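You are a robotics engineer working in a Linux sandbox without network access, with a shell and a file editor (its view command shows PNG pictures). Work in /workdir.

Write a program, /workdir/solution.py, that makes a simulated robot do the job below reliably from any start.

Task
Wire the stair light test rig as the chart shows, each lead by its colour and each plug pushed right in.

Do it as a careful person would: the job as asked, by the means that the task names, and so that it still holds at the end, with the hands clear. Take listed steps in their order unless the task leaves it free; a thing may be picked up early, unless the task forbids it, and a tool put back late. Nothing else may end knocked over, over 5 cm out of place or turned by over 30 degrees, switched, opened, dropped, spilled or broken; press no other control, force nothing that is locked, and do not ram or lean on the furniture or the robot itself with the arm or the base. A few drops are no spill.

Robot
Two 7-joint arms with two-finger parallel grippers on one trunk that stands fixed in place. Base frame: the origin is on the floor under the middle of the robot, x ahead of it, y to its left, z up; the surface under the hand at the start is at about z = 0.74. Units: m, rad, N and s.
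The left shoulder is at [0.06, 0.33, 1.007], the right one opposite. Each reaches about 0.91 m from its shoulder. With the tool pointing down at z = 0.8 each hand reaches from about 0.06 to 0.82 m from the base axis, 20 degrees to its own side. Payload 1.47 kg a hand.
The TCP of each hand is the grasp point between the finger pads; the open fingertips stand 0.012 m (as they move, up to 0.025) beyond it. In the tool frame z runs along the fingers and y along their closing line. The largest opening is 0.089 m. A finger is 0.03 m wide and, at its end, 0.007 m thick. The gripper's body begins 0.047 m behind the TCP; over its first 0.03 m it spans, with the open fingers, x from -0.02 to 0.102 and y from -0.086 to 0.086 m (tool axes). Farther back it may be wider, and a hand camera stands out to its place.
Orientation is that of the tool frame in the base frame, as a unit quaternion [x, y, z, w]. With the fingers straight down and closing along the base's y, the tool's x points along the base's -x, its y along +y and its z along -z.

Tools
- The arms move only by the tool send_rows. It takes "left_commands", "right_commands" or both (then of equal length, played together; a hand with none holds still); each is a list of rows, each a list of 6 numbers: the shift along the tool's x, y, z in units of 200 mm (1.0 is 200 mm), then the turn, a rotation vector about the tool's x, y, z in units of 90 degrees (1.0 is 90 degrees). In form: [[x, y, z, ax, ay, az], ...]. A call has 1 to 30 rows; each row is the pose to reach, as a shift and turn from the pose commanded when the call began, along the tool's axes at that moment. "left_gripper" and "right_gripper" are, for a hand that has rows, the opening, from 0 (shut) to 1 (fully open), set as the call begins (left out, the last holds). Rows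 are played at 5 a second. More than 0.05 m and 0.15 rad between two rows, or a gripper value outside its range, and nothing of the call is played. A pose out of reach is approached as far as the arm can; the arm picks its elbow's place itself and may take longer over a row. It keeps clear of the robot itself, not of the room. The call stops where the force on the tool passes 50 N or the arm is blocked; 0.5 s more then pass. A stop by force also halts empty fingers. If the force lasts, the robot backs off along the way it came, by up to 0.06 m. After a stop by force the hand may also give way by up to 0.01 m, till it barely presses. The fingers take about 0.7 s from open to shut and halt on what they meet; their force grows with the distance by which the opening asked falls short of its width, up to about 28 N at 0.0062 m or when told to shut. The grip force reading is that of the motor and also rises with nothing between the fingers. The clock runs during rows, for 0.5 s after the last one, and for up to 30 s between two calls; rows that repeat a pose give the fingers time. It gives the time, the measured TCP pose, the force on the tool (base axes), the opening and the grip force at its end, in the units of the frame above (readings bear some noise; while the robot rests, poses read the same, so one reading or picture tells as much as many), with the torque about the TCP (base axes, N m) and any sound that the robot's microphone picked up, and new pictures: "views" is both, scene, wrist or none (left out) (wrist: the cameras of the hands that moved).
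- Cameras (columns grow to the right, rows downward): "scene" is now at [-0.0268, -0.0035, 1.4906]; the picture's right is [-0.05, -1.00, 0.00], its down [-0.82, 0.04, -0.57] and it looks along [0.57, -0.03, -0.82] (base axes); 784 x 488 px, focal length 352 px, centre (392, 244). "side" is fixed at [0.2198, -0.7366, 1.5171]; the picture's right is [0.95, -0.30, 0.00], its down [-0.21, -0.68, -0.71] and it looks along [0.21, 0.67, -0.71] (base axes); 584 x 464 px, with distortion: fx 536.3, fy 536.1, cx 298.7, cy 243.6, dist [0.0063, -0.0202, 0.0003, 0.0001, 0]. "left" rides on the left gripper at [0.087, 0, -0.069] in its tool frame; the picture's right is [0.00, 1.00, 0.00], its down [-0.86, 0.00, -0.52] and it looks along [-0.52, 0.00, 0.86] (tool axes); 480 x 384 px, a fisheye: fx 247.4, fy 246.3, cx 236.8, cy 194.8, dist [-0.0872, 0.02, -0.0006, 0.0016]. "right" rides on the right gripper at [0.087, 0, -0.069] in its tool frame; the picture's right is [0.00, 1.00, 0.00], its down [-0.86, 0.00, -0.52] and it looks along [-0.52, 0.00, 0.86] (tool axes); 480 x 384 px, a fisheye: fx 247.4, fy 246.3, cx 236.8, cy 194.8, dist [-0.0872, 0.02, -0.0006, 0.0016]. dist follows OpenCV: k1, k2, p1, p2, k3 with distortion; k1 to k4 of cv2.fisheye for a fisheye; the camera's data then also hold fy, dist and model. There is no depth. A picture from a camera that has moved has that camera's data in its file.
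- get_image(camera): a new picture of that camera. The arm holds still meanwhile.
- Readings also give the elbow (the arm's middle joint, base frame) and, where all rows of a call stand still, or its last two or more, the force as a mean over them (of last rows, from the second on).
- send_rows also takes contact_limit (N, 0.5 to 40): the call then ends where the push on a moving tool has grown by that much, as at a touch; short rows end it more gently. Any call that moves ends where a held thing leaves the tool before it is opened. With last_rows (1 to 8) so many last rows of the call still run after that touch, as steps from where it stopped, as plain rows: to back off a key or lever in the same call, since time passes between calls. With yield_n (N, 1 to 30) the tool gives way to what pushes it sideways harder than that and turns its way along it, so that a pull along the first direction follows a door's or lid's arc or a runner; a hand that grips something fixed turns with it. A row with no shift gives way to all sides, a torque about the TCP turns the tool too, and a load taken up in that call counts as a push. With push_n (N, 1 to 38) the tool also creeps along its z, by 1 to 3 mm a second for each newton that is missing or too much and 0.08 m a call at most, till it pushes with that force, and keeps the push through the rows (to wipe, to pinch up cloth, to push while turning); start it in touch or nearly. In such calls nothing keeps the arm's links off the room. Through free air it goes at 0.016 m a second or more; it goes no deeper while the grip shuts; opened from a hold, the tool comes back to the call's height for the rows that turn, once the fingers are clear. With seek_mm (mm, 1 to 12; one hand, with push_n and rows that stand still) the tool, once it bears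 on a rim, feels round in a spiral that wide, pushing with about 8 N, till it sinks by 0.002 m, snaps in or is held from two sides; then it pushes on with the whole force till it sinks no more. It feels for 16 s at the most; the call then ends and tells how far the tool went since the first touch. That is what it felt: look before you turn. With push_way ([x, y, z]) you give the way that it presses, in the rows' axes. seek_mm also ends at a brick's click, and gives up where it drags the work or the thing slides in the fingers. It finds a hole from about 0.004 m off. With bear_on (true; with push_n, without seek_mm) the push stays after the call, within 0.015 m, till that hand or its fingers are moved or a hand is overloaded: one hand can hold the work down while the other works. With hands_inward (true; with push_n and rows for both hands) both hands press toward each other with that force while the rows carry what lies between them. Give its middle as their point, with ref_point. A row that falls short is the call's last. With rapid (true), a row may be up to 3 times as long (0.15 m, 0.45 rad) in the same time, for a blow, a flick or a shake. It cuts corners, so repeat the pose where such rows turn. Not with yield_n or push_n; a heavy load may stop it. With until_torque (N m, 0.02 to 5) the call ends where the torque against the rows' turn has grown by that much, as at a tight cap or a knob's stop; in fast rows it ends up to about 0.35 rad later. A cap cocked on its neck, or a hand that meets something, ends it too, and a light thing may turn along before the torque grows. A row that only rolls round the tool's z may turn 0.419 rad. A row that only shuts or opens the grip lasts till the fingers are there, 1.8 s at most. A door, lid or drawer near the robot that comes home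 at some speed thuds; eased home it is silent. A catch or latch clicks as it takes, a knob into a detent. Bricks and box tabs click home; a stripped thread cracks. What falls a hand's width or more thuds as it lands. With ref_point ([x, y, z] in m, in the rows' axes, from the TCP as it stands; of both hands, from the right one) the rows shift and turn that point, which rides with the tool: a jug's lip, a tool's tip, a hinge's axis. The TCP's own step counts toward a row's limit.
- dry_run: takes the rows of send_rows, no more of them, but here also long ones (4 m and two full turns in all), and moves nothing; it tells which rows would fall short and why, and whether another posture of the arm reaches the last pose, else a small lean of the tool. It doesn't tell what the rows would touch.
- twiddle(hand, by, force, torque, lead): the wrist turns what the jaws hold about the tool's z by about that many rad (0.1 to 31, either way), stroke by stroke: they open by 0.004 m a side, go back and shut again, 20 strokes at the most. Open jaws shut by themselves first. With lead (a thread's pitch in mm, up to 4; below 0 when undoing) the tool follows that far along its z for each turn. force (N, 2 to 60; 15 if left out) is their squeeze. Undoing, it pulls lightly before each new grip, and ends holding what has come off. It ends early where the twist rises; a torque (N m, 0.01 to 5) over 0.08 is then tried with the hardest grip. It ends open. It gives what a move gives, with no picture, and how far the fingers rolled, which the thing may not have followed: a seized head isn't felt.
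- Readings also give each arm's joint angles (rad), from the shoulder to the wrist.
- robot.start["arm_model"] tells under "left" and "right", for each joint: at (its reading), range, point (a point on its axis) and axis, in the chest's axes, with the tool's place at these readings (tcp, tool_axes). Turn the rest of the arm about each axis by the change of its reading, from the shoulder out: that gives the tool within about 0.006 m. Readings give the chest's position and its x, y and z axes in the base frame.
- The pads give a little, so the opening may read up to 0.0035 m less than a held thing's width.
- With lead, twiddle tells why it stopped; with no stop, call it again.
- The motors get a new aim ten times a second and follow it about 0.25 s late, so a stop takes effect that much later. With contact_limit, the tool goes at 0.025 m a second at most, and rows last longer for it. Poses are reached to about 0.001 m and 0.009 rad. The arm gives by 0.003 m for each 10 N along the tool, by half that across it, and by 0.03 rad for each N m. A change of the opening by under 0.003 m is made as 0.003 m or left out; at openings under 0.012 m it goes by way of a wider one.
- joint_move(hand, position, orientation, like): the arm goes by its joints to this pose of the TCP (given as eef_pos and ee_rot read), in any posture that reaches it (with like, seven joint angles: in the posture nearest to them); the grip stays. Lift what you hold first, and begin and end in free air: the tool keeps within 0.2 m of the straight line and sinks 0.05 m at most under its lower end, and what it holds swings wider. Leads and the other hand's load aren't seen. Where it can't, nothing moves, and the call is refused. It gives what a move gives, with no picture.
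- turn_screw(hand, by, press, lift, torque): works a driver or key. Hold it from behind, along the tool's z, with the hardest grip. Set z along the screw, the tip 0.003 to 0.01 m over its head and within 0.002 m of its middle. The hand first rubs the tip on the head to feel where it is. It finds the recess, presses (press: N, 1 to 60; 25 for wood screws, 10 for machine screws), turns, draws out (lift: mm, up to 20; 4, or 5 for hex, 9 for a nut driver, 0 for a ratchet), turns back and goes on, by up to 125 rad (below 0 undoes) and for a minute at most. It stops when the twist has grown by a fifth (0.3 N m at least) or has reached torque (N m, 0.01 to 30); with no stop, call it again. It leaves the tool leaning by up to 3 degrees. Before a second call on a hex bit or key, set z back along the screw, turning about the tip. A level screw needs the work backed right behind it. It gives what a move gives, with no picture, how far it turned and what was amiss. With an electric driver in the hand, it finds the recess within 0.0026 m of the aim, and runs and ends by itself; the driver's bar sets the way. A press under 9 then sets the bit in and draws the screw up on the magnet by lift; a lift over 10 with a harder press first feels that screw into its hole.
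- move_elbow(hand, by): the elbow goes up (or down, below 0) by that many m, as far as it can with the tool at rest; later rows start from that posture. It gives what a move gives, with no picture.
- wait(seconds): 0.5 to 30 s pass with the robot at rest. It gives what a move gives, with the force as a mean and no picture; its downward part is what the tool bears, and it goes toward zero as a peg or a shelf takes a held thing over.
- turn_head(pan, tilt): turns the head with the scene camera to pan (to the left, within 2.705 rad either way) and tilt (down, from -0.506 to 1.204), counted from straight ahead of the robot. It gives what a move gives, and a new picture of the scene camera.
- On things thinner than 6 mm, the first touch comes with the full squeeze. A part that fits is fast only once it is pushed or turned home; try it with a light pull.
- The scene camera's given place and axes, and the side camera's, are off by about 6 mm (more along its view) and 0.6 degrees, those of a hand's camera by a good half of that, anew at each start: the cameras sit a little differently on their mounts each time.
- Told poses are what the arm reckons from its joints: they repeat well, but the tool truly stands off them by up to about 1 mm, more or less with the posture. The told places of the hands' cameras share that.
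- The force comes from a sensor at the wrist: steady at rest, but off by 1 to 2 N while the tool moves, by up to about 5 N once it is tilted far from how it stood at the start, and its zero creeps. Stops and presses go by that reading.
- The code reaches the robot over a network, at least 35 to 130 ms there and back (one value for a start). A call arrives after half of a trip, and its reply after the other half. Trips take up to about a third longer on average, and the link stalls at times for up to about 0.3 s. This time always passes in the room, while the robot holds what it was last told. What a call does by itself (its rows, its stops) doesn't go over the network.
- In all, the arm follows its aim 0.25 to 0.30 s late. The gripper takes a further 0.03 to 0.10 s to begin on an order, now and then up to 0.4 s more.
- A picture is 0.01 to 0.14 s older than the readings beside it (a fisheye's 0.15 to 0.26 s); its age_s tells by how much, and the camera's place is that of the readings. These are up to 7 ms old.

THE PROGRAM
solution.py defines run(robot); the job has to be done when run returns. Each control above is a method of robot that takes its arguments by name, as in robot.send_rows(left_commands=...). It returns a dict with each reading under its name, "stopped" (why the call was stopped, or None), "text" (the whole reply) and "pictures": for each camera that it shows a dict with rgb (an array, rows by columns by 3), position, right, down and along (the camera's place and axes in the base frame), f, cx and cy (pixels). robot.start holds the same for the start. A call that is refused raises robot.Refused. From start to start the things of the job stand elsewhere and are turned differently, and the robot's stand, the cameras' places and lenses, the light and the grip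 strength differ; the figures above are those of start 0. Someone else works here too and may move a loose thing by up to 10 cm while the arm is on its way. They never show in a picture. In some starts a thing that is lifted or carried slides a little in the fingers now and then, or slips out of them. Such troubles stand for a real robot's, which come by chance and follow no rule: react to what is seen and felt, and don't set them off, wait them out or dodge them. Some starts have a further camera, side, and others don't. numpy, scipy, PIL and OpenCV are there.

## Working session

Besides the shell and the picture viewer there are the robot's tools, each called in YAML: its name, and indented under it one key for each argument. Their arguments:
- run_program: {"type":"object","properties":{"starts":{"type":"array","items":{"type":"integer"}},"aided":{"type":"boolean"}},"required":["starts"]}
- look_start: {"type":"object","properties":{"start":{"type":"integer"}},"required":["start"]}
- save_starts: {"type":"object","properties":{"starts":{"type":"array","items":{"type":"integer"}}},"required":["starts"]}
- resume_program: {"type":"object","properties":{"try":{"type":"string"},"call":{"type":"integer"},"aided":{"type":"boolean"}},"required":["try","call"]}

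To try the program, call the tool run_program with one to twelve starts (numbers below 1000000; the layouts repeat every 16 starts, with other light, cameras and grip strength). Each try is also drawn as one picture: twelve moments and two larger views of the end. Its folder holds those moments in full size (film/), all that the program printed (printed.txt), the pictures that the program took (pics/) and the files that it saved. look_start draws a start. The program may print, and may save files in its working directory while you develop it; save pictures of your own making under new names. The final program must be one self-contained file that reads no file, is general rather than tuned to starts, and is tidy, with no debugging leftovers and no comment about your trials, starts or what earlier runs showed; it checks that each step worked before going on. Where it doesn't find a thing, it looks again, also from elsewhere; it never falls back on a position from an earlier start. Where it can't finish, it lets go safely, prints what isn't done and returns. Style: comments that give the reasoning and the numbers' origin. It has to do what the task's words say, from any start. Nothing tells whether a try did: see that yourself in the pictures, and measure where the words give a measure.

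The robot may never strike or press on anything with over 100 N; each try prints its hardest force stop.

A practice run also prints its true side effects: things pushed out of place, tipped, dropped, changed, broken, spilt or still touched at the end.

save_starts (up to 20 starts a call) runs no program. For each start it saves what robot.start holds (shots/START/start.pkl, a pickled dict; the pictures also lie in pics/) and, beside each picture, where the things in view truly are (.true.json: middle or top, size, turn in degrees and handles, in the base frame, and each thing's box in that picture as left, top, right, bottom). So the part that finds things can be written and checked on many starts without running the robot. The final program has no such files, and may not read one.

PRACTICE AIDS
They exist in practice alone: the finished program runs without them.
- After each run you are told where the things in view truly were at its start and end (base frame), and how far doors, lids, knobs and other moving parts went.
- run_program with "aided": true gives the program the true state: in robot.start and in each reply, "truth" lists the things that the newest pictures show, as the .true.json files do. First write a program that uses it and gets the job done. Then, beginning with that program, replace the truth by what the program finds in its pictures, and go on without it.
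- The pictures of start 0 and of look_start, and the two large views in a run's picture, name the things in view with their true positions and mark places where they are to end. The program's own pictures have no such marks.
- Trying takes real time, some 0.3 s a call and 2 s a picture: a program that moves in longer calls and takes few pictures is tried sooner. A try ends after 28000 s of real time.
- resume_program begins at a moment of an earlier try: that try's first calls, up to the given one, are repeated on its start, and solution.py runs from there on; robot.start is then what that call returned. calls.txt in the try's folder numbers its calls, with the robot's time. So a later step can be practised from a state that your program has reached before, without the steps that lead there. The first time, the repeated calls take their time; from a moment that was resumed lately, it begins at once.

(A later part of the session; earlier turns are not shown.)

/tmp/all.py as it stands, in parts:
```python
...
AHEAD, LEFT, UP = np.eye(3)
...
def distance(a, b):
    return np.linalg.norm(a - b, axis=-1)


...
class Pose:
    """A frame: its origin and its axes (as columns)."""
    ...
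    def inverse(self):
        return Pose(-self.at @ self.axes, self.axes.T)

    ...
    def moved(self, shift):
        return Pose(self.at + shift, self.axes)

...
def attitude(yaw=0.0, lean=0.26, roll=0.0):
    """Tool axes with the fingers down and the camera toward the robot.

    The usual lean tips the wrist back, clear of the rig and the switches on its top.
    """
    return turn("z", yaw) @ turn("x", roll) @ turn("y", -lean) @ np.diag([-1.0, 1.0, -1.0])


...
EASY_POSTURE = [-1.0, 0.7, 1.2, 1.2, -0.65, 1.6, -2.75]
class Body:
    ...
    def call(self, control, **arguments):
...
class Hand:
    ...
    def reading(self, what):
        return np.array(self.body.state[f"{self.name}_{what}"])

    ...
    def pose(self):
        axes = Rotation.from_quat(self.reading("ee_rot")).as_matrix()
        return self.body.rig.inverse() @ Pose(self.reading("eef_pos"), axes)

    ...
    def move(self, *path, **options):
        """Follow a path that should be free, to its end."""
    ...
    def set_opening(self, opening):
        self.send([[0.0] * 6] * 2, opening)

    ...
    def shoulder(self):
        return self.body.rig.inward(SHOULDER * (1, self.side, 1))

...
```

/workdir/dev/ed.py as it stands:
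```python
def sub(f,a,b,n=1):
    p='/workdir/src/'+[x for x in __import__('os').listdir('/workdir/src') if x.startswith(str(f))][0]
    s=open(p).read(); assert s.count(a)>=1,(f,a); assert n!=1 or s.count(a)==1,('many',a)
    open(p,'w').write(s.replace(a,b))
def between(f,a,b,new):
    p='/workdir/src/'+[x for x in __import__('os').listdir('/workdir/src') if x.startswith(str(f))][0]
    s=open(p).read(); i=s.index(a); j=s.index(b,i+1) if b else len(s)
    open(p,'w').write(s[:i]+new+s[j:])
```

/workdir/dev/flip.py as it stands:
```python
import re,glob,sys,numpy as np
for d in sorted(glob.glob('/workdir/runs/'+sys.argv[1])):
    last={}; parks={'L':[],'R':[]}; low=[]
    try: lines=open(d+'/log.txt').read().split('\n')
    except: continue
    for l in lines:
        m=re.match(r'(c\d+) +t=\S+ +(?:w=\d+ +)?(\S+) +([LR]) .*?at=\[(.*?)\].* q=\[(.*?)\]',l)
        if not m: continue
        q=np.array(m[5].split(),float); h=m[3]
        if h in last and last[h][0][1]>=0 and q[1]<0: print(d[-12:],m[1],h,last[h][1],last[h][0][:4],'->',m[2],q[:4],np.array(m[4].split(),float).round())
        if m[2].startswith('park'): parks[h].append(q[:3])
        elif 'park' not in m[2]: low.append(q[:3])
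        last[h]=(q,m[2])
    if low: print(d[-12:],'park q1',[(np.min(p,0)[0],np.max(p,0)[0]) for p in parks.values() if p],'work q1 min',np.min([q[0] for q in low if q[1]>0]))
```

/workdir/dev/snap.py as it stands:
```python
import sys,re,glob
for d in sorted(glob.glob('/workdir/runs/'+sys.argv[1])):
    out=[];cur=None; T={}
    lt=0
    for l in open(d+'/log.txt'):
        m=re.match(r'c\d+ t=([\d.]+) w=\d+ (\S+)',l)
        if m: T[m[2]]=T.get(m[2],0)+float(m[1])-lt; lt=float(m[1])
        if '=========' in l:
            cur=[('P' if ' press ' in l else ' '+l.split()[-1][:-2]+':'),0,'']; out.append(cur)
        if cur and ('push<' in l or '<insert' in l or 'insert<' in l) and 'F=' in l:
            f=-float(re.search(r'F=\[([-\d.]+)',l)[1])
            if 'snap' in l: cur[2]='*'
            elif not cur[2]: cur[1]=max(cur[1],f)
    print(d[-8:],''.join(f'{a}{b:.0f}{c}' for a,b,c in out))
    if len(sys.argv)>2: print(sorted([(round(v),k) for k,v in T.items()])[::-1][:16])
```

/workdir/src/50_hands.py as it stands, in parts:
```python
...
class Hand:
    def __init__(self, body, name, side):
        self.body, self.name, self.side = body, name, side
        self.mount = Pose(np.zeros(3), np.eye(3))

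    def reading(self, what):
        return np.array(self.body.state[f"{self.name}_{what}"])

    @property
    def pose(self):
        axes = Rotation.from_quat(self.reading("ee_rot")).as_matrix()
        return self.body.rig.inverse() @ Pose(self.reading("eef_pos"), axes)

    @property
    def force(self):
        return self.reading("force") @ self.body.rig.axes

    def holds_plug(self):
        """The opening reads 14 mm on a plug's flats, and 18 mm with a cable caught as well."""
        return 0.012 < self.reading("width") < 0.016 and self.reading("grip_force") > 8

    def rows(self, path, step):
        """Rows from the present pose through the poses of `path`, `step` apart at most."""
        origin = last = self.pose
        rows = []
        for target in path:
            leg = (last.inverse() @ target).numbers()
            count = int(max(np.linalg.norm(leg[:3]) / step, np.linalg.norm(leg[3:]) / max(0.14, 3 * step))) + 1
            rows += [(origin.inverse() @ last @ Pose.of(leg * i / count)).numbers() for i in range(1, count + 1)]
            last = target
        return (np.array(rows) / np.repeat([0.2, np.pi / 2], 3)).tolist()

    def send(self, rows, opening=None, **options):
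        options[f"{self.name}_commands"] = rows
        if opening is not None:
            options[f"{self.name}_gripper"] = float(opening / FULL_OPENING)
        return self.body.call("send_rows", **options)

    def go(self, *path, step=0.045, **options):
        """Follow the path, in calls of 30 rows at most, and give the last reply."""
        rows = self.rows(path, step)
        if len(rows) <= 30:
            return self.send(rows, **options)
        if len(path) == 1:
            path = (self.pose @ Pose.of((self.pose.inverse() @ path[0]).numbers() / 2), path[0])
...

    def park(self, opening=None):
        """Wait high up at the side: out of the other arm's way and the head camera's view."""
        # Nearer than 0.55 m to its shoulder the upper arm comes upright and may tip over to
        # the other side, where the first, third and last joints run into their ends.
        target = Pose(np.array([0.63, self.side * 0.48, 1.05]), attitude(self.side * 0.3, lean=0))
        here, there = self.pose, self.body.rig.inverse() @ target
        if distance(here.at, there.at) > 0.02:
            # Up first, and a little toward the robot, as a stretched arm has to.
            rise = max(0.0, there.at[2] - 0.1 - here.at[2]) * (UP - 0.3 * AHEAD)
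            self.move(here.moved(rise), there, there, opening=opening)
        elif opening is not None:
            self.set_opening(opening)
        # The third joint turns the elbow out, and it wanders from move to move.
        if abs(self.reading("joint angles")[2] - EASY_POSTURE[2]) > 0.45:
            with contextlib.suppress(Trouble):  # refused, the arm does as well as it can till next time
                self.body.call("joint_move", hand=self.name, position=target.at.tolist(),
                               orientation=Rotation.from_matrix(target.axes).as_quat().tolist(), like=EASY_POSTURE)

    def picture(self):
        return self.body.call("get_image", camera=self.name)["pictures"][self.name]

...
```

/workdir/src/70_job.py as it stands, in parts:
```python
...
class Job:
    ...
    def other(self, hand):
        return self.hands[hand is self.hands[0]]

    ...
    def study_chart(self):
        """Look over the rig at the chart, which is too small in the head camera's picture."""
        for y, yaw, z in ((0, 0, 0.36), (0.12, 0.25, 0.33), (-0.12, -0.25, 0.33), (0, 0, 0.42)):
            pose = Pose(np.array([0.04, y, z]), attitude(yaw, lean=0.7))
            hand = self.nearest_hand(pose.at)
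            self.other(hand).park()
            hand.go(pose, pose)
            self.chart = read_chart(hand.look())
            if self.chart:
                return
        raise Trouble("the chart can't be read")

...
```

run_program:
  starts: [130,139,128,143]

```text
start 130: the program ran to its end; ended at 1098 s after 713 calls; force stops 0; side effects: none; picture: runs/016_start130/film.png
truly, at the start (base frame, m): red lead middle [0.521, -0.011, 0.751]; red plug middle [0.639, 0.011, 0.755], turned 90.0 degrees; red plug middle [0.639, -0.033, 0.755], turned 90.0 degrees; yellow lead middle [0.523, 0.206, 0.751]; yellow plug middle [0.641, 0.227, 0.755], turned 90.0 degrees; yellow plug middle [0.641, 0.183, 0.755], turned 90.0 degrees; white lead middle [0.518, -0.334, 0.751]; white plug middle [0.637, -0.313, 0.755], turned 90.0 degrees; white plug middle [0.637, -0.357, 0.755], turned 90.0 degrees; blue lead middle [0.52, -0.118, 0.751]; blue plug middle [0.639, -0.097, 0.755], turned 90.0 degrees; blue plug middle [0.638, -0.141, 0.755], turned 90.0 degrees; green lead middle [0.518, -0.442, 0.751]; green plug middle [0.636, -0.421, 0.755], turned 90.0 degrees; green plug middle [0.636, -0.465, 0.755], turned 90.0 degrees; orange lead middle [0.522, 0.098, 0.751]
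truly, at the end (base frame, m): red lead middle [0.596, 0.094, 0.768]; red plug middle [0.7, 0.171, 0.79], turned 90.0 degrees; red plug middle [0.7, 0.041, 0.79], turned 90.0 degrees; yellow lead middle [0.609, 0.037, 0.775]; yellow plug middle [0.699, -0.065, 0.79], turned 89.0 degrees; yellow plug middle [0.7, 0.135, 0.79], turned 90.0 degrees; white lead middle [0.629, 0.033, 0.781]; white plug middle [0.699, -0.101, 0.79], turned 89.0 degrees; white plug middle [0.7, 0.099, 0.79], turned 90.0 degrees; blue lead middle [0.602, -0.117, 0.772]; blue plug middle [0.699, 0.005, 0.79], turned 90.0 degrees; blue plug middle [0.697, -0.243, 0.79], turned 89.0 degrees; green lead middle [0.606, -0.237, 0.775]; green plug middle [0.697, -0.337, 0.79], turned 89.0 degrees; green plug middle [0.698, -0.137, 0.79], turned 90.0 degrees; orange lead middle [0.609, -0.271, 0.772]
14 of 14 plugs are right in.

start 139: the program ran to its end; ended at 1077 s after 666 calls; force stops 0; side effects: none; picture: runs/016_start139/film.png
truly, at the start (base frame, m): red lead middle [0.526, 0.178, 0.751]; red plug middle [0.644, 0.2, 0.755], turned 90.0 degrees; red plug middle [0.644, 0.156, 0.755], turned 90.0 degrees; yellow lead middle [0.526, 0.394, 0.751]; yellow plug middle [0.644, 0.416, 0.755], turned 90.0 degrees; yellow plug middle [0.644, 0.372, 0.755], turned 90.0 degrees; white lead middle [0.525, -0.146, 0.751]; white plug middle [0.644, -0.124, 0.755], turned 90.0 degrees; white plug middle [0.644, -0.168, 0.755], turned 90.0 degrees; blue lead middle [0.525, 0.07, 0.751]; blue plug middle [0.644, 0.092, 0.755], turned 90.0 degrees; blue plug middle [0.644, 0.048, 0.755], turned 90.0 degrees; green lead middle [0.525, -0.254, 0.751]; green plug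 middle [0.644, -0.232, 0.755], turned 90.0 degrees; green plug middle [0.644, -0.276, 0.755], turned 90.0 degrees; orange lead middle [0.526, 0.286, 0.751]
truly, at the end (base frame, m): red lead middle [0.606, 0.278, 0.767]; red plug middle [0.703, 0.36, 0.79], turned 91.0 degrees; red plug middle [0.703, 0.23, 0.79], turned 90.0 degrees; yellow lead middle [0.615, 0.225, 0.773]; yellow plug middle [0.703, 0.125, 0.79], turned 90.0 degrees; yellow plug middle [0.703, 0.324, 0.79], turned 91.0 degrees; white lead middle [0.635, 0.216, 0.777]; white plug middle [0.704, 0.089, 0.79], turned 89.0 degrees; white plug middle [0.704, 0.288, 0.79], turned 90.0 degrees; blue lead middle [0.608, 0.071, 0.772]; blue plug middle [0.704, 0.194, 0.79], turned 90.0 degrees; blue plug middle [0.704, -0.053, 0.79], turned 90.0 degrees; green lead middle [0.613, -0.047, 0.773]; green plug middle [0.704, -0.147, 0.79], turned 90.0 degrees; green plug middle [0.704, 0.052, 0.79], turned 90.0 degrees; orange lead middle [0.616, -0.082, 0.772]
14 of 14 plugs are right in.

start 128: the program ran to its end; ended at 886 s after 573 calls; force stops 0; side effects: none; picture: runs/016_start128/film.png
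truly, at the start (base frame, m): red lead middle [0.376, 0.028, 0.751]; red plug middle [0.494, 0.05, 0.755], turned 90.0 degrees; red plug middle [0.494, 0.006, 0.755], turned 90.0 degrees; yellow lead middle [0.376, 0.244, 0.751]; yellow plug middle [0.494, 0.266, 0.755], turned 90.0 degrees; yellow plug middle [0.494, 0.222, 0.755], turned 90.0 degrees; white lead middle [0.375, -0.296, 0.751]; white plug middle [0.494, -0.274, 0.755], turned 90.0 degrees; white plug middle [0.494, -0.318, 0.755], turned 90.0 degrees; blue lead middle [0.375, -0.08, 0.751]; blue plug middle [0.494, -0.058, 0.755], turned 90.0 degrees; blue plug middle [0.494, -0.102, 0.755], turned 90.0 degrees; green lead middle [0.375, -0.404, 0.751]; green plug middle [0.494, -0.382, 0.755], turned 90.0 degrees; green plug middle [0.494, -0.426, 0.755], turned 90.0 degrees; orange lead middle [0.376, 0.136, 0.751]
truly, at the end (base frame, m): red lead middle [0.454, 0.127, 0.765]; red plug middle [0.556, 0.21, 0.79], turned 91.0 degrees; red plug middle [0.555, 0.08, 0.79], turned 90.0 degrees; yellow lead middle [0.466, 0.076, 0.774]; yellow plug middle [0.555, -0.026, 0.79], turned 90.0 degrees; yellow plug middle [0.556, 0.174, 0.79], turned 90.0 degrees; white lead middle [0.487, 0.073, 0.779]; white plug middle [0.556, -0.061, 0.79], turned 89.0 degrees; white plug middle [0.556, 0.138, 0.79], turned 90.0 degrees; blue lead middle [0.376, -0.08, 0.751]; blue plug middle [0.494, -0.058, 0.756], turned 90.0 degrees; blue plug middle [0.494, -0.102, 0.756], turned 90.0 degrees; green lead middle [0.376, -0.404, 0.751]; green plug middle [0.494, -0.382, 0.756], turned 90.0 degrees; green plug middle [0.495, -0.426, 0.756], turned 90.0 degrees; orange lead middle [0.465, -0.232, 0.774]
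Looking again: the right hand fell short.
Looking again: the right hand fell short.
Looking again: the right hand fell short.
Looking again: the right hand fell short.
Looking again: the right hand fell short.
Looking again: the right hand fell short.
Looking again: the right hand fell short.
Looking again: the right hand fell short.
Looking again: the right hand fell short.
Looking again: the right hand fell short.
Looking again: the right hand fell short.
Looking again: the right hand fell short.
Looking again: the right hand fell short.
Looking again: the right hand fell short.
Looking again: the right hand fell short.
Looking again: the left hand fell short.
Looking again: the left hand fell short.
Looking again: the left hand fell short.
Looking again: the left hand fell short.
Looking again: the left hand fell short.
Stopping: the left hand fell short.
Not done: a blue plug is missing from socket 5 from the left.
Not done: a green plug is missing from socket 8 from the left.
Not done: a blue plug is missing from socket 10 from the left.
Not done: a green plug is missing from socket 12 from the left.
10 of 14 plugs are right in.

start 143: the program ran to its end; ended at 1190 s after 764 calls; force stops 0; side effects: none; picture: runs/016_start143/film.png
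truly, at the start (base frame, m): red lead middle [0.393, 0.035, 0.751]; red plug middle [0.512, 0.053, 0.755], turned 88.0 degrees; red plug middle [0.511, 0.009, 0.755], turned 88.0 degrees; yellow lead middle [0.4, 0.251, 0.751]; yellow plug middle [0.519, 0.269, 0.755], turned 88.0 degrees; yellow plug middle [0.517, 0.225, 0.755], turned 88.0 degrees; white lead middle [0.382, -0.289, 0.751]; white plug middle [0.502, -0.271, 0.755], turned 88.0 degrees; white plug middle [0.5, -0.315, 0.755], turned 88.0 degrees; blue lead middle [0.389, -0.073, 0.751]; blue plug middle [0.508, -0.055, 0.755], turned 88.0 degrees; blue plug middle [0.507, -0.099, 0.755], turned 88.0 degrees; green lead middle [0.379, -0.397, 0.751]; green plug middle [0.498, -0.379, 0.755], turned 88.0 degrees; green plug middle [0.497, -0.423, 0.755], turned 88.0 degrees; orange lead middle [0.396, 0.143, 0.751]
truly, at the end (base frame, m): red lead middle [0.47, 0.137, 0.764]; red plug middle [0.579, 0.211, 0.79], turned 89.0 degrees; red plug middle [0.575, 0.081, 0.79], turned 88.0 degrees; yellow lead middle [0.487, 0.08, 0.772]; yellow plug middle [0.572, -0.025, 0.79], turned 88.0 degrees; yellow plug middle [0.579, 0.175, 0.79], turned 88.0 degrees; white lead middle [0.498, 0.079, 0.774]; white plug middle [0.571, -0.06, 0.79], turned 88.0 degrees; white plug middle [0.577, 0.139, 0.79], turned 88.0 degrees; blue lead middle [0.473, -0.075, 0.771]; blue plug middle [0.574, 0.045, 0.79], turned 88.0 degrees; blue plug middle [0.565, -0.202, 0.79], turned 88.0 degrees; green lead middle [0.474, -0.193, 0.775]; green plug middle [0.562, -0.296, 0.79], turned 88.0 degrees; green plug middle [0.57, -0.097, 0.79], turned 88.0 degrees; orange lead middle [0.476, -0.229, 0.773]
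Looking again: the right hand fell short.
Looking again: the right hand fell short.
Looking again: the right hand fell short.
Looking again: the right hand fell short.
Looking again: the right hand fell short.
Looking again: the right hand fell short.
Looking again: the right hand fell short.
Looking again: the right hand fell short.
Looking again: the right hand fell short.
Looking again: the right hand fell short.
Looking again: the right hand fell short.
Looking again: the right hand fell short.
Looking again: the right hand fell short.
Looking again: the right hand fell short.
Looking again: the right hand fell short.
Looking again: the right hand fell short.
Looking again: the right hand fell short.
Looking again: the right hand fell short.
Looking again: the right hand fell short.
Stopping: the right hand fell short.
14 of 14 plugs are right in.
```

```bash
cd /workdir; for r in 016_start128 016_start143; do n=$(grep -n TROUBLE runs/$r/log.txt | head -1 | cut -d: -f1); dev/L $r $((n-7)) $((n+3)) 420; echo; done; n=$(grep -n "TROUBLE the left" runs/016_start128/log.txt | head -1 | cut -d: -f1); dev/L 016_start128 $((n-12)) $((n+2)) 360
```

```text
 # rig_shift 13 13 8 [-0.2 0.4 -0.2 -0.4] 0.09
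 # socket white 1.0 5.2
 # done False []
 # ========= white press 218.0
c91 t=184.8 park<press_home R n=18 at=[52.9 -336.1 291.2] r=[0.029 0.232 -0.282] F=[0.2 0.1 0.2] w=24.0 q=[-3.1 -0.3 2.9 1.5 0.1 1.4 -3.1] right hand out of reach approached as far as the arm can: row 16 (row 16: joint 1 7 at its end; short by 0.023 m and 0.017 rad)
c92 t=185.6 park<press_home R n=2 at=[53.4 -343.4 292.2] r=[0.021 0.232 -0.3 ] F=[0.0 0.0 0.3] w=24.0 q=[-3.1 -0.3 2.8 1.5 0.1 1.4 -3.1] right hand out of reach approached as far as the arm can: row 1 (row 1: joint 1 7 at its end; short by 0.024 m and 0.017 rad)
 # TROUBLE the right hand fell short
c93 t=187.2 set_opening<park L n=2 at=[65.4 560.1 302.6] r=[-0.039 0.258 0.297] F=[-0.1 -0.1 -0.3] w=88.3 q=[-1. 0.7 1.2 1.2 -0.6 1.6 -2.8] 
c94 t=188.6 park<spot_rig R n=4 at=[54.4 -346.8 294.2] r=[0.023 0.232 -0.299] F=[0.0 -0.1 0.2] w=88.8 q=[-3.1 -0.3 2.8 1.5 0.1 1.4 -3.1] right hand out of reach approached as far as the arm can: row 2 (row 2: joint 1 7 at its end; short by 0.025 m and 0.017 rad)
c95 t=189.4 park<spot_rig R n=2 at=[55.6 -353.5 294.8] r=[0.015 0.242 -0.317] F=[-0.1 0.1 0.0] w=88.8 q=[-3.1 -0.3 2.8 1.4 0.1 1.4 -3.1] right hand out of reach approached as far as the arm can: row 1 (row 1: joint 1 7 at its end; short by 0.021 m and 0.017 rad)

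 # rig_shift 14 14 8 [ 0. -0.1 -0.2 -0.9] 0.12
 # socket white 1.0 6.4
 # done False []
 # ========= white press 218.0
c71 t=150.5 park<press_home R n=18 at=[46. -336.2 292.3] r=[0.029 0.228 -0.252] F=[-0.7 -0.3 0.5] w=23.6 q=[-3.1 -0.3 2.9 1.5 0.1 1.3 -3.1] right hand out of reach approached as far as the arm can: row 16 (row 16: joint 1 7 at its end; short by 0.023 m and 0.017 rad)
c72 t=152.2 park<press_home R n=2 at=[48.7 -344.6 294. ] r=[0.022 0.226 -0.271] F=[-0.8 -0.6 -0.1] w=23.6 q=[-3.1 -0.3 2.8 1.5 0.1 1.4 -3.1] right hand out of reach approached as far as the arm can: row 1 (row 1: joint 1 7 at its end; short by 0.024 m and 0.017 rad)
 # TROUBLE the right hand fell short
c73 t=153.3 set_opening<park L n=2 at=[33.2 561.1 301.3] r=[-0.046 0.256 0.325] F=[-0.2 -0.3 0.2] w=88.7 q=[-1. 0.7 1.2 1.2 -0.7 1.6 -2.7] 
c74 t=154.7 park<spot_rig R n=4 at=[49. -348. 294.8] r=[0.022 0.234 -0.275] F=[-0.5 -0.4 0.0] w=88.3 q=[-3.1 -0.3 2.8 1.5 0.1 1.4 -3.1] right hand out of reach approached as far as the arm can: row 2 (row 2: joint 1 7 at its end; short by 0.025 m and 0.017 rad)
c75 t=155.6 park<spot_rig R n=2 at=[50.2 -350.5 294.8] r=[0.013 0.232 -0.283] F=[-0.4 -0.6 0.2] w=88.3 q=[-3.1 -0.3 2.8 1.5 0.1 1.4 -3.1] right hand out of reach approached as far as the arm can: row 1 (row 1: joint 1 7 at its end; short by 0.023 m and 0.017 rad)

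c515 t=862.0 push<press_home L n=1 at=[-27.6 54.1 59.9] r=[-0.001 0.003 -0.007] F=[-11.2 -0.3 -2.5] w=13.9 q=[-2. -0.6 2.6 1.9 0.2 0.5 -2.6] heard: snap
c516 t=862.8 push<press_home L n=1 at=[-27.6 54.1 59.6] r=[-0.005 -0.003 -0.007] F=[-3.8 -2.7 -3.1] w=13.9 q=[-2. -0.6 2.6 1.9 0.2 0.5 -2.6] 
c517 t=866.0 park<press_home R n=9 at=[59.1 -398.2 282.2] r=[0.028 0.28 -0.306] F=[0.2 -0.1 0.0] w=0.0 q=[-1. 0.7 1.1 1.3 -0.6 1.6 -2.8] 
c518 t=866.9 park<press_home R n=1 at=[63.5 -397.5 302.3] r=[0.042 0.26 -0.294] F=[0.4 -0.1 -0.2] w=0.0 q=[-1. 0.7 1.1 1.2 -0.6 1.6 -2.8] 
c519 t=868.6 set_opening<let_go L n=2 at=[-27.6 54.1 59.6] r=[-0.003 -0.003 -0.009] F=[0.0 -0.2 -0.4] w=23.5 q=[-2. -0.6 2.6 1.9 0.2 0.5 -2.6] 
c520 t=872.2 let_go<press_home L n=3 at=[-29.4 56. 137.9] r=[-0.006 -0.013 0.003] F=[0.0 0.0 -0.2] w=23.5 q=[-1.9 -0.4 2.5 1.9 0.1 0.7 -2.5] {cl3.5} 
 # rig_shift 13 13 10 [-0. -0. 1.1 -0.3] 0.14
 # socket yellow 0.9 -0.2
 # ========= blue [-75.1 -20.6 7. ] -124.0
c522 t=875.7 park<fetch L n=15 at=[46.3 491.7 287.9] r=[-0.033 0.218 0.267] F=[-0.5 -0.1 -0.3] w=23.5 q=[-3.1 -0.3 2.9 1.5 0.1 1.3 -3.1] left hand out of reach approached as far as the arm can: row 13 (row 13: joint 1 7 at its end; short by 0.03 m and 0.017 rad)
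c523 t=876.5 park<fetch L n=2 at=[48.4 501. 290.9] r=[-0.025 0.22 0.286] F=[0.0 -0.1 -0.3] w=23.5 q=[-3.1 -0.3 2.9 1.5 0.1 1.3 -3.1] left hand out of reach approached as far as the arm can: row 1 (row 1: joint 1 7 at its end; short by 0.027 m and 0.017 rad)
 # TROUBLE the left hand fell short
c524 t=878.1 park<spot_rig L n=4 at=[50. 505. 291.4] r=[-0.024 0.224 0.295] F=[-0.1 -0.3 -0.4] w=88.8 q=[-3.1 -0.3 2.9 1.5 0.1 1.3 -3.1] left hand out of reach approached as far as the arm can: row 2 (row 2: joint 1 7 at its end; short by 0.028 m and 0.017 rad)
c525 t=879.0 park<spot_rig L n=2 at=[50.4 508.1 292.4] r=[-0.024 0.222 0.295] F=[-0.1 -0.2 -0.2] w=88.8 q=[-3.1 -0.3 2.9 1.5 0.1 1.3 -3.1] left hand out of reach approached as far as the arm can: row 1 (row 1: joint 1 7 at its end; short by 0.026 m and 0.017 rad)
```

```bash
cd /workdir; python3 dev/flip.py '016_*' | sed 's/np.float64//g' | cut -c1-170; sed -n 1,110p runs/016_start143/log.txt | grep " R " | grep -v "push<\|set_op\|lower<" | sed -E 's/ w=[0-9]+ / /; s/ r=.* q=/ q=/; s/\{.*//; s/ t=[0-9.]+//' | cut -c1-120
```

```text
016_start128 c70 R fetch<wire [-1.8 -0.   2.   2.5] -> fetch<wire [-2.  -0.2  2.2  2.5] [ -78. -228.   46.]
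016_start128 c358 L press_home<wire_all [-1.4  0.1  1.7  2.4] -> press_home<wire_all [-1.9 -0.2  2.2  2.4] [-32. 290.  94.]
016_start128 c378 L let_go<press_home [-2.  -0.   2.3  2.4] -> sight_plug<fetch [-1.8 -0.1  2.4  2.3] [-88. 148. 115.]
016_start128 c433 L fetch<wire [-2.1  0.1  2.3  2.6] -> fetch<wire [-2.2 -0.2  2.5  2.6] [-86. 302.  46.]
016_start128 c456 L press_home<wire_all [-1.9 -0.   2.3  2.3] -> press_home<wire_all [-2.  -0.2  2.4  2.3] [-32. 254.  95.]
016_start128 c482 L fetch<wire [-2.   0.1  2.1  2.6] -> fetch<wire [-2.1 -0.2  2.3  2.6] [-85. 348.  45.]
016_start128 park q1 [((-3.1), (-0.4)), ((-3.1), (2.1))] work q1 min -2.2
016_start130 park q1 [((-1.0), (-0.4)), ((-1.0), (2.1))] work q1 min -1.3
016_start139 park q1 [((-1.0), (2.2)), ((-1.0), (-0.4))] work q1 min -1.2
016_start143 c15 R measure_up<work [-1.8  0.6  2.1  2.4] -> study_chart<work [-1.4 -0.1  1.9  1.9] [ 40.   2. 360.]
016_start143 c51 R sight_plug<fetch [-1.9  0.2  2.   2.5] -> fetch<wire [-1.8 -0.1  1.9  2.5] [ -78. -228.   90.]
016_start143 c587 R park<press_home [-0.9  0.6  0.9  1.2] -> sight_plug<fetch [-1.2 -0.1  1.6  2.5] [-89. -83. 116.]
016_start143 c613 R press_home<wire_all [-1.9 -0.   2.2  2.3] -> press_home<wire_all [-2.  -0.2  2.3  2.3] [ -32. -125.   95.]
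016_start143 c668 R fetch<wire [-1.4  0.3  1.1  2.5] -> insert<wire [-1.8 -0.4  2.3  2.2] [-54. -18.  64.]
016_start143 park q1 [((-1.0), (-0.4)), ((-3.1), (2.1))] work q1 min -2.1
c3 park<spot_rig R n=10 at=[630. -480.9 1049.7] q=[2.1 -0.7 -1.9 1.2 -0.7 1.6 -2.7]   
c4 park<spot_rig joint_move R n=0 at=[629.5 -479.5 1050.1] q=[-1. 0.7 1.2 1.2 -0.6 1.6 -2.8] 
c10 measure_up<work R n=9 at=[-100.1 -169.7 111.2] q=[-1.7 0.2 1.9 2.5 -0.5 0.7 -2. ]   
c12 measure_up<work R n=5 at=[-120. -200.1 200.3] q=[-1.8 0.6 2.1 2.4 -0.6 1.2 -2.4]   
c15 study_chart<work R n=8 at=[39.7 1.6 360. ] q=[-1.4 -0.1 1.9 1.9 -0.4 0.7 -2.4]   
c17 sight_plug<fetch R n=10 at=[-86.8 -256.4 114.9] q=[-1.8 0.5 1.8 2.5 -0.9 0.6 -2.4]   
c19 sight_plug<fetch R n=3 at=[-84.1 -193.5 114.9] q=[-1.6 0.4 1.8 2.5 -0.9 0.6 -2.3]   
c21 fetch<wire R n=1 at=[-85.5 -194.4 91.3] q=[-1.5 0.4 1.6 2.5 -0.9 0.5 -2.3]   
c22 fetch<wire R n=11 at=[-85.5 -193.6 46.1] q=[-1.1 0.3 1.2 2.5 -1. 0.4 -2.2] 
c28 fetch<wire R n=2 at=[-84.8 -194.1 46.3] q=[-1.1 0.3 1.2 2.5 -1. 0.4 -2.2] 
c29 insert<wire R n=9 at=[-54.8 18.2 63.8] q=[-0.3 0.6 0.9 2.1 -1. 0.7 -1.8] 
c31 insert<wire R n=3 at=[-47. 18.1 64.9] q=[-0.3 0.6 0.9 2.1 -1. 0.7 -1.9] 
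c32 insert<wire R n=14 at=[-36.9 17.5 64.2] q=[-0.3 0.6 0.9 2. -1. 0.7 -1.9] 
c45 let_go<insert R n=3 at=[-28.9 15.4 135.6] q=[-0.4 0.5 1. 2. -0.8 0.8 -2. ] 
c47 sight_plug<fetch R n=9 at=[-85.7 -299. 115.2] q=[-1.9 0.5 1.8 2.5 -0.8 0.6 -2.6]   
c49 sight_plug<fetch R n=6 at=[-80.3 -229.2 115.1] q=[-1.9 0.2 2. 2.5 -0.6 0.6 -1.9]   
c51 fetch<wire R n=3 at=[-78.4 -228.2 90.4] q=[-1.8 -0.1 1.9 2.5 -0.3 0.6 -1.8]   
c52 fetch<wire R n=10 at=[-78.3 -227.9 46.2] q=[-2. -0.3 2.1 2.5 -0. 0.4 -2. ] 
c58 fetch<wire R n=2 at=[-78.3 -228.3 45. ] q=[-2. -0.3 2.1 2.5 -0. 0.4 -2. ] 
c59 insert<wire R n=14 at=[-53.3 217.8 64.2] q=[-1.9 -0.8 2.6 1.5 0.2 0.7 -2.4] 
c61 insert<wire R n=3 at=[-47.7 218.1 64.5] q=[-1.9 -0.8 2.6 1.5 0.2 0.8 -2.4] 
c62 insert<wire R n=14 at=[-40.3 218.3 64.9] q=[-2. -0.8 2.6 1.5 0.2 0.8 -2.4] 
c63 press<insert R n=8 at=[-32.8 218.8 66.2] q=[-2. -0.9 2.7 1.4 0.2 0.9 -2.4] 
```

```bash
cd /workdir/dev; cat > e.py <<'E'
from ed import *
between(50,'    def park(self','    def picture','''    @property
    def tipped_over(self):
        """Whether the upper arm has passed the upright, as it may within 0.55 m of its shoulder.

        On a long reach the first and last joints then run into their ends.
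        """
        return self.reading("joint angles")[1] < 0

    def park(self, opening=None):
        """Wait high up at the side, out of the other arm's way and the head camera's view, in a good posture."""
        target = Pose(np.array([0.63, self.side * 0.48, 1.05]), attitude(self.side * 0.3, lean=0))
        here, there = self.pose, self.body.rig.inverse() @ target
        if distance(here.at, there.at) > 0.02:
            # Up first, and a little toward the robot, as a stretched arm has to.
            rise = max(0.0, there.at[2] - 0.06 - here.at[2]) * (UP - 0.3 * AHEAD)
            try:
                self.move(here.moved(rise), there, there, opening=opening)
            except Trouble:
                if self.pose.at[2] < there.at[2] - 0.08:  # from higher up, the joints can do the rest
                    raise
        elif opening is not None:
            self.set_opening(opening)
        # The third joint turns the elbow out, and it wanders from move to move.
        if self.tipped_over or abs(self.reading("joint angles")[2] - EASY_POSTURE[2]) > 0.45:
            with contextlib.suppress(Trouble):  # refused, the arm does as well as it can till next time
                self.body.call("joint_move", hand=self.name, position=target.at.tolist(),
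                               orientation=Rotation.from_matrix(target.axes).as_quat().tolist(), like=EASY_POSTURE)

''')
sub(70,'''            self.other(hand).park()
            view, plug = self.sight_plug''','''            self.other(hand).park()
            if hand.tipped_over:
                hand.park()
            view, plug = self.sight_plug''')
E
python3 e.py; cd ..; for r in 016_start130 016_start139 016_start143 016_start128; do echo $r; grep "landing\|way in" runs/$r/log.txt | paste - - | grep -v "\[0. 0. 0.\].*landing \[ *-\?0\. *-\?0\. *0\.\]" | tr -s ' ' | cut -c1-100; grep "# low" runs/$r/log.txt | awk '{printf "%s ",$3}'; echo; grep "press<insert" runs/$r/log.txt | sed -E 's/ w=[0-9]+ / /; s/ r=.* F=/ F=/; s/T=.*\}//' | cut -c1-250; done; python3 dev/snap.py '016_*' | cut -c1-300
```

```text
016_start130
 # way in [-16. 36. 0.]	 # landing [-4. 0. -0.]
 # way in [ 12. -12. 0.]	 # landing [31.9 -1.8 0. ]
 # way in [28. 52. 0.]	 # landing [ 0. -0. 0.]
 # way in [-8. 4. 0.]	 # landing [0. 0. 0.]
 # way in [ -8. -16. 0.]	 # landing [-4. -0. -0.]
 # way in [-4. 0. 0.]	 # landing [ 0. -0. 0.]
 # way in [-8. -8. 0.]	 # landing [0. 0. 0.]
0.96 0.7 0.66 0.59 0.84 0.83 0.85 0.69 0.81 0.79 0.84 0.79 0.6 0.56 
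c268 t=478.2 press<insert R n=8 at=[-29.7 -252.6 68.3] F=[-1.0, -0.2, -0.8]  stopped in row 8 (right hand): it sank and bears again, or is held from two sides; the commanded pose is now the measured one the right tool went since the first touch: [0.0
016_start139
 # way in [-20. 32. 0.]	 # landing [-8. 0. -0.]
 # way in [ 8. -12. 0.]	 # landing [32. -1.3 0. ]
 # way in [20. 60. 0.]	 # landing [-14.8 6. -0. ]
 # way in [-12. 0. 0.]	 # landing [ 0. -0. 0.]
 # way in [-20. -20. 0.]	 # landing [0. 0. 0.]
 # way in [-8. -8. 0.]	 # landing [ 0. -0. 0.]
1.0 0.3 0.71 0.74 0.77 0.83 0.84 0.68 0.82 0.8 0.85 0.86 0.67 0.6 
c60 t=138.1 press<insert L n=8 at=[-31.7 218.1 66.2] F=[-0.7, 0.2, 0.2]  stopped in row 8 (left hand): it sank and bears again, or is held from two sides; the commanded pose is now the measured one the left tool went since the first touch: [0.0116, 0
c227 t=430.4 press<insert L n=8 at=[-25.4 -243.5 64.1] F=[-0.9, -1.0, 0.5]  stopped in row 8 (left hand): it sank and bears again, or is held from two sides; the commanded pose is now the measured one the left tool went since the first touch: [0.0124
c426 t=784.3 press<insert R n=8 at=[-31.5 -124.9 65. ] F=[-9.1, 2.8, 2.2]   the right tool went since the first touch: [0.0038, -0.0014, 0.0003]
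c516 t=928.5 press<insert R n=8 at=[-31. -218. 66.] F=[-0.7, 0.1, -0.5]  stopped in row 8 (right hand): it sank and bears again, or is held from two sides; the commanded pose is now the measured one the right tool went since the first touch: [0.006, 
016_start143
 # way in [-20. 32. 0.]	 # landing [-4. -0.1 -0. ]
 # way in [ 0. -4. 0.]	 # landing [24. -0.6 0. ]
 # way in [32. 20. 0.]	 # landing [ 0. -0. 0.]
 # way in [-8. 4. 0.]	 # landing [ 0. -0. 0.]
 # way in [ -8. -16. 0.]	 # landing [-4. 0. -0.]
 # way in [-4. 0. 0.]	 # landing [ 0. -0. 0.]
 # way in [-8. 0. 0.]	 # landing [0. 0. 0.]
0.97 0.42 0.74 0.62 0.8 0.84 0.79 0.65 0.82 0.8 0.81 0.77 0.54 0.56 
c63 t=136.8 press<insert R n=8 at=[-32.8 218.8 66.2] F=[-0.6, -0.5, 0.0]  stopped in row 8 (right hand): it sank and bears again, or is held from two sides; the commanded pose is now the measured one the right tool went since the first touch: [0.0071
c603 t=1014.4 press<insert R n=8 at=[-31.5 -124.4 65.4] F=[-0.6, 1.1, 0.0]  stopped in row 8 (right hand): it sank and bears again, or is held from two sides; the commanded pose is now the measured one the right tool went since the first touch: [0.00
c672 t=1135.6 press<insert R n=8 at=[-32.6 -18.5 64.8] F=[0.2, 0.9, -0.7]  stopped in row 8 (right hand): it sank and bears again, or is held from two sides; the commanded pose is now the measured one the right tool went since the first touch: [0.007
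016_start128
 # way in [-24. 32. 0.]	 # landing [-4. -0. -0.]
 # way in [ 8. -12. 0.]	 # landing [32. -1.6 0. ]
 # way in [28. 28. 0.]	 # landing [ 0. -0. 0.]
 # way in [-8. 4. 0.]	 # landing [ 0. -0. 0.]
0.89 0.32 0.73 0.65 0.82 0.86 0.82 0.71 0.7 0.82 0.81 
c305 t=526.6 press<insert R n=8 at=[-26.9 -252.3 66.4] F=[-0.4, 0.2, -0.4]  stopped in row 8 (right hand): it sank and bears again, or is held from two sides; the commanded pose is now the measured one the right tool went since the first touch: [0.00
c349 t=606.4 press<insert L n=8 at=[-32.3 290.3 65.1] F=[-0.6, 0.1, -0.1]  stopped in row 8 (left hand): it sank and bears again, or is held from two sides; the commanded pose is now the measured one the left tool went since the first touch: [0.0069,
c493 t=833.3 press<insert L n=8 at=[-28.9 54.2 67.4] F=[-0.5, 0.1, -0.8]  stopped in row 8 (left hand): it sank and bears again, or is held from two sides; the commanded pose is now the measured one the left tool went since the first touch: [0.0116, 
start128  18:14P13* 218:10P0P20* -290:8P11* -160:12P18* -54:9* -254:11P15* 290:11P19* 160:11P20* 254:10P20* 54:13P14* -124:0
start130  18:14P18* 218:11P15* -290:11P19* -160:12P12* -54:15P19* -254:12P16* 290:9P10* 160:11P14* 254:11P16* 54:12P17* 124:12P9* -124:11* -218:10P18* -18:13P11*
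start139  18:10* 218:11P14* -290:9P20* -160:11P20* -54:11* -254:9P8* 290:8P12* 160:11P12* 254:11P15* 54:10* -124:13P16* 124:11P14* -218:13P21* -18:13P13*
start143  18:11* 218:11P0P24* -290:10P14* -160:10P18* -54:14P11* -254:9P14* 290:9P13* 160:14P20* 254:10P17* 54:12P15* 124:12P16* -124:11P18* -218:8* -18:13P21*
```

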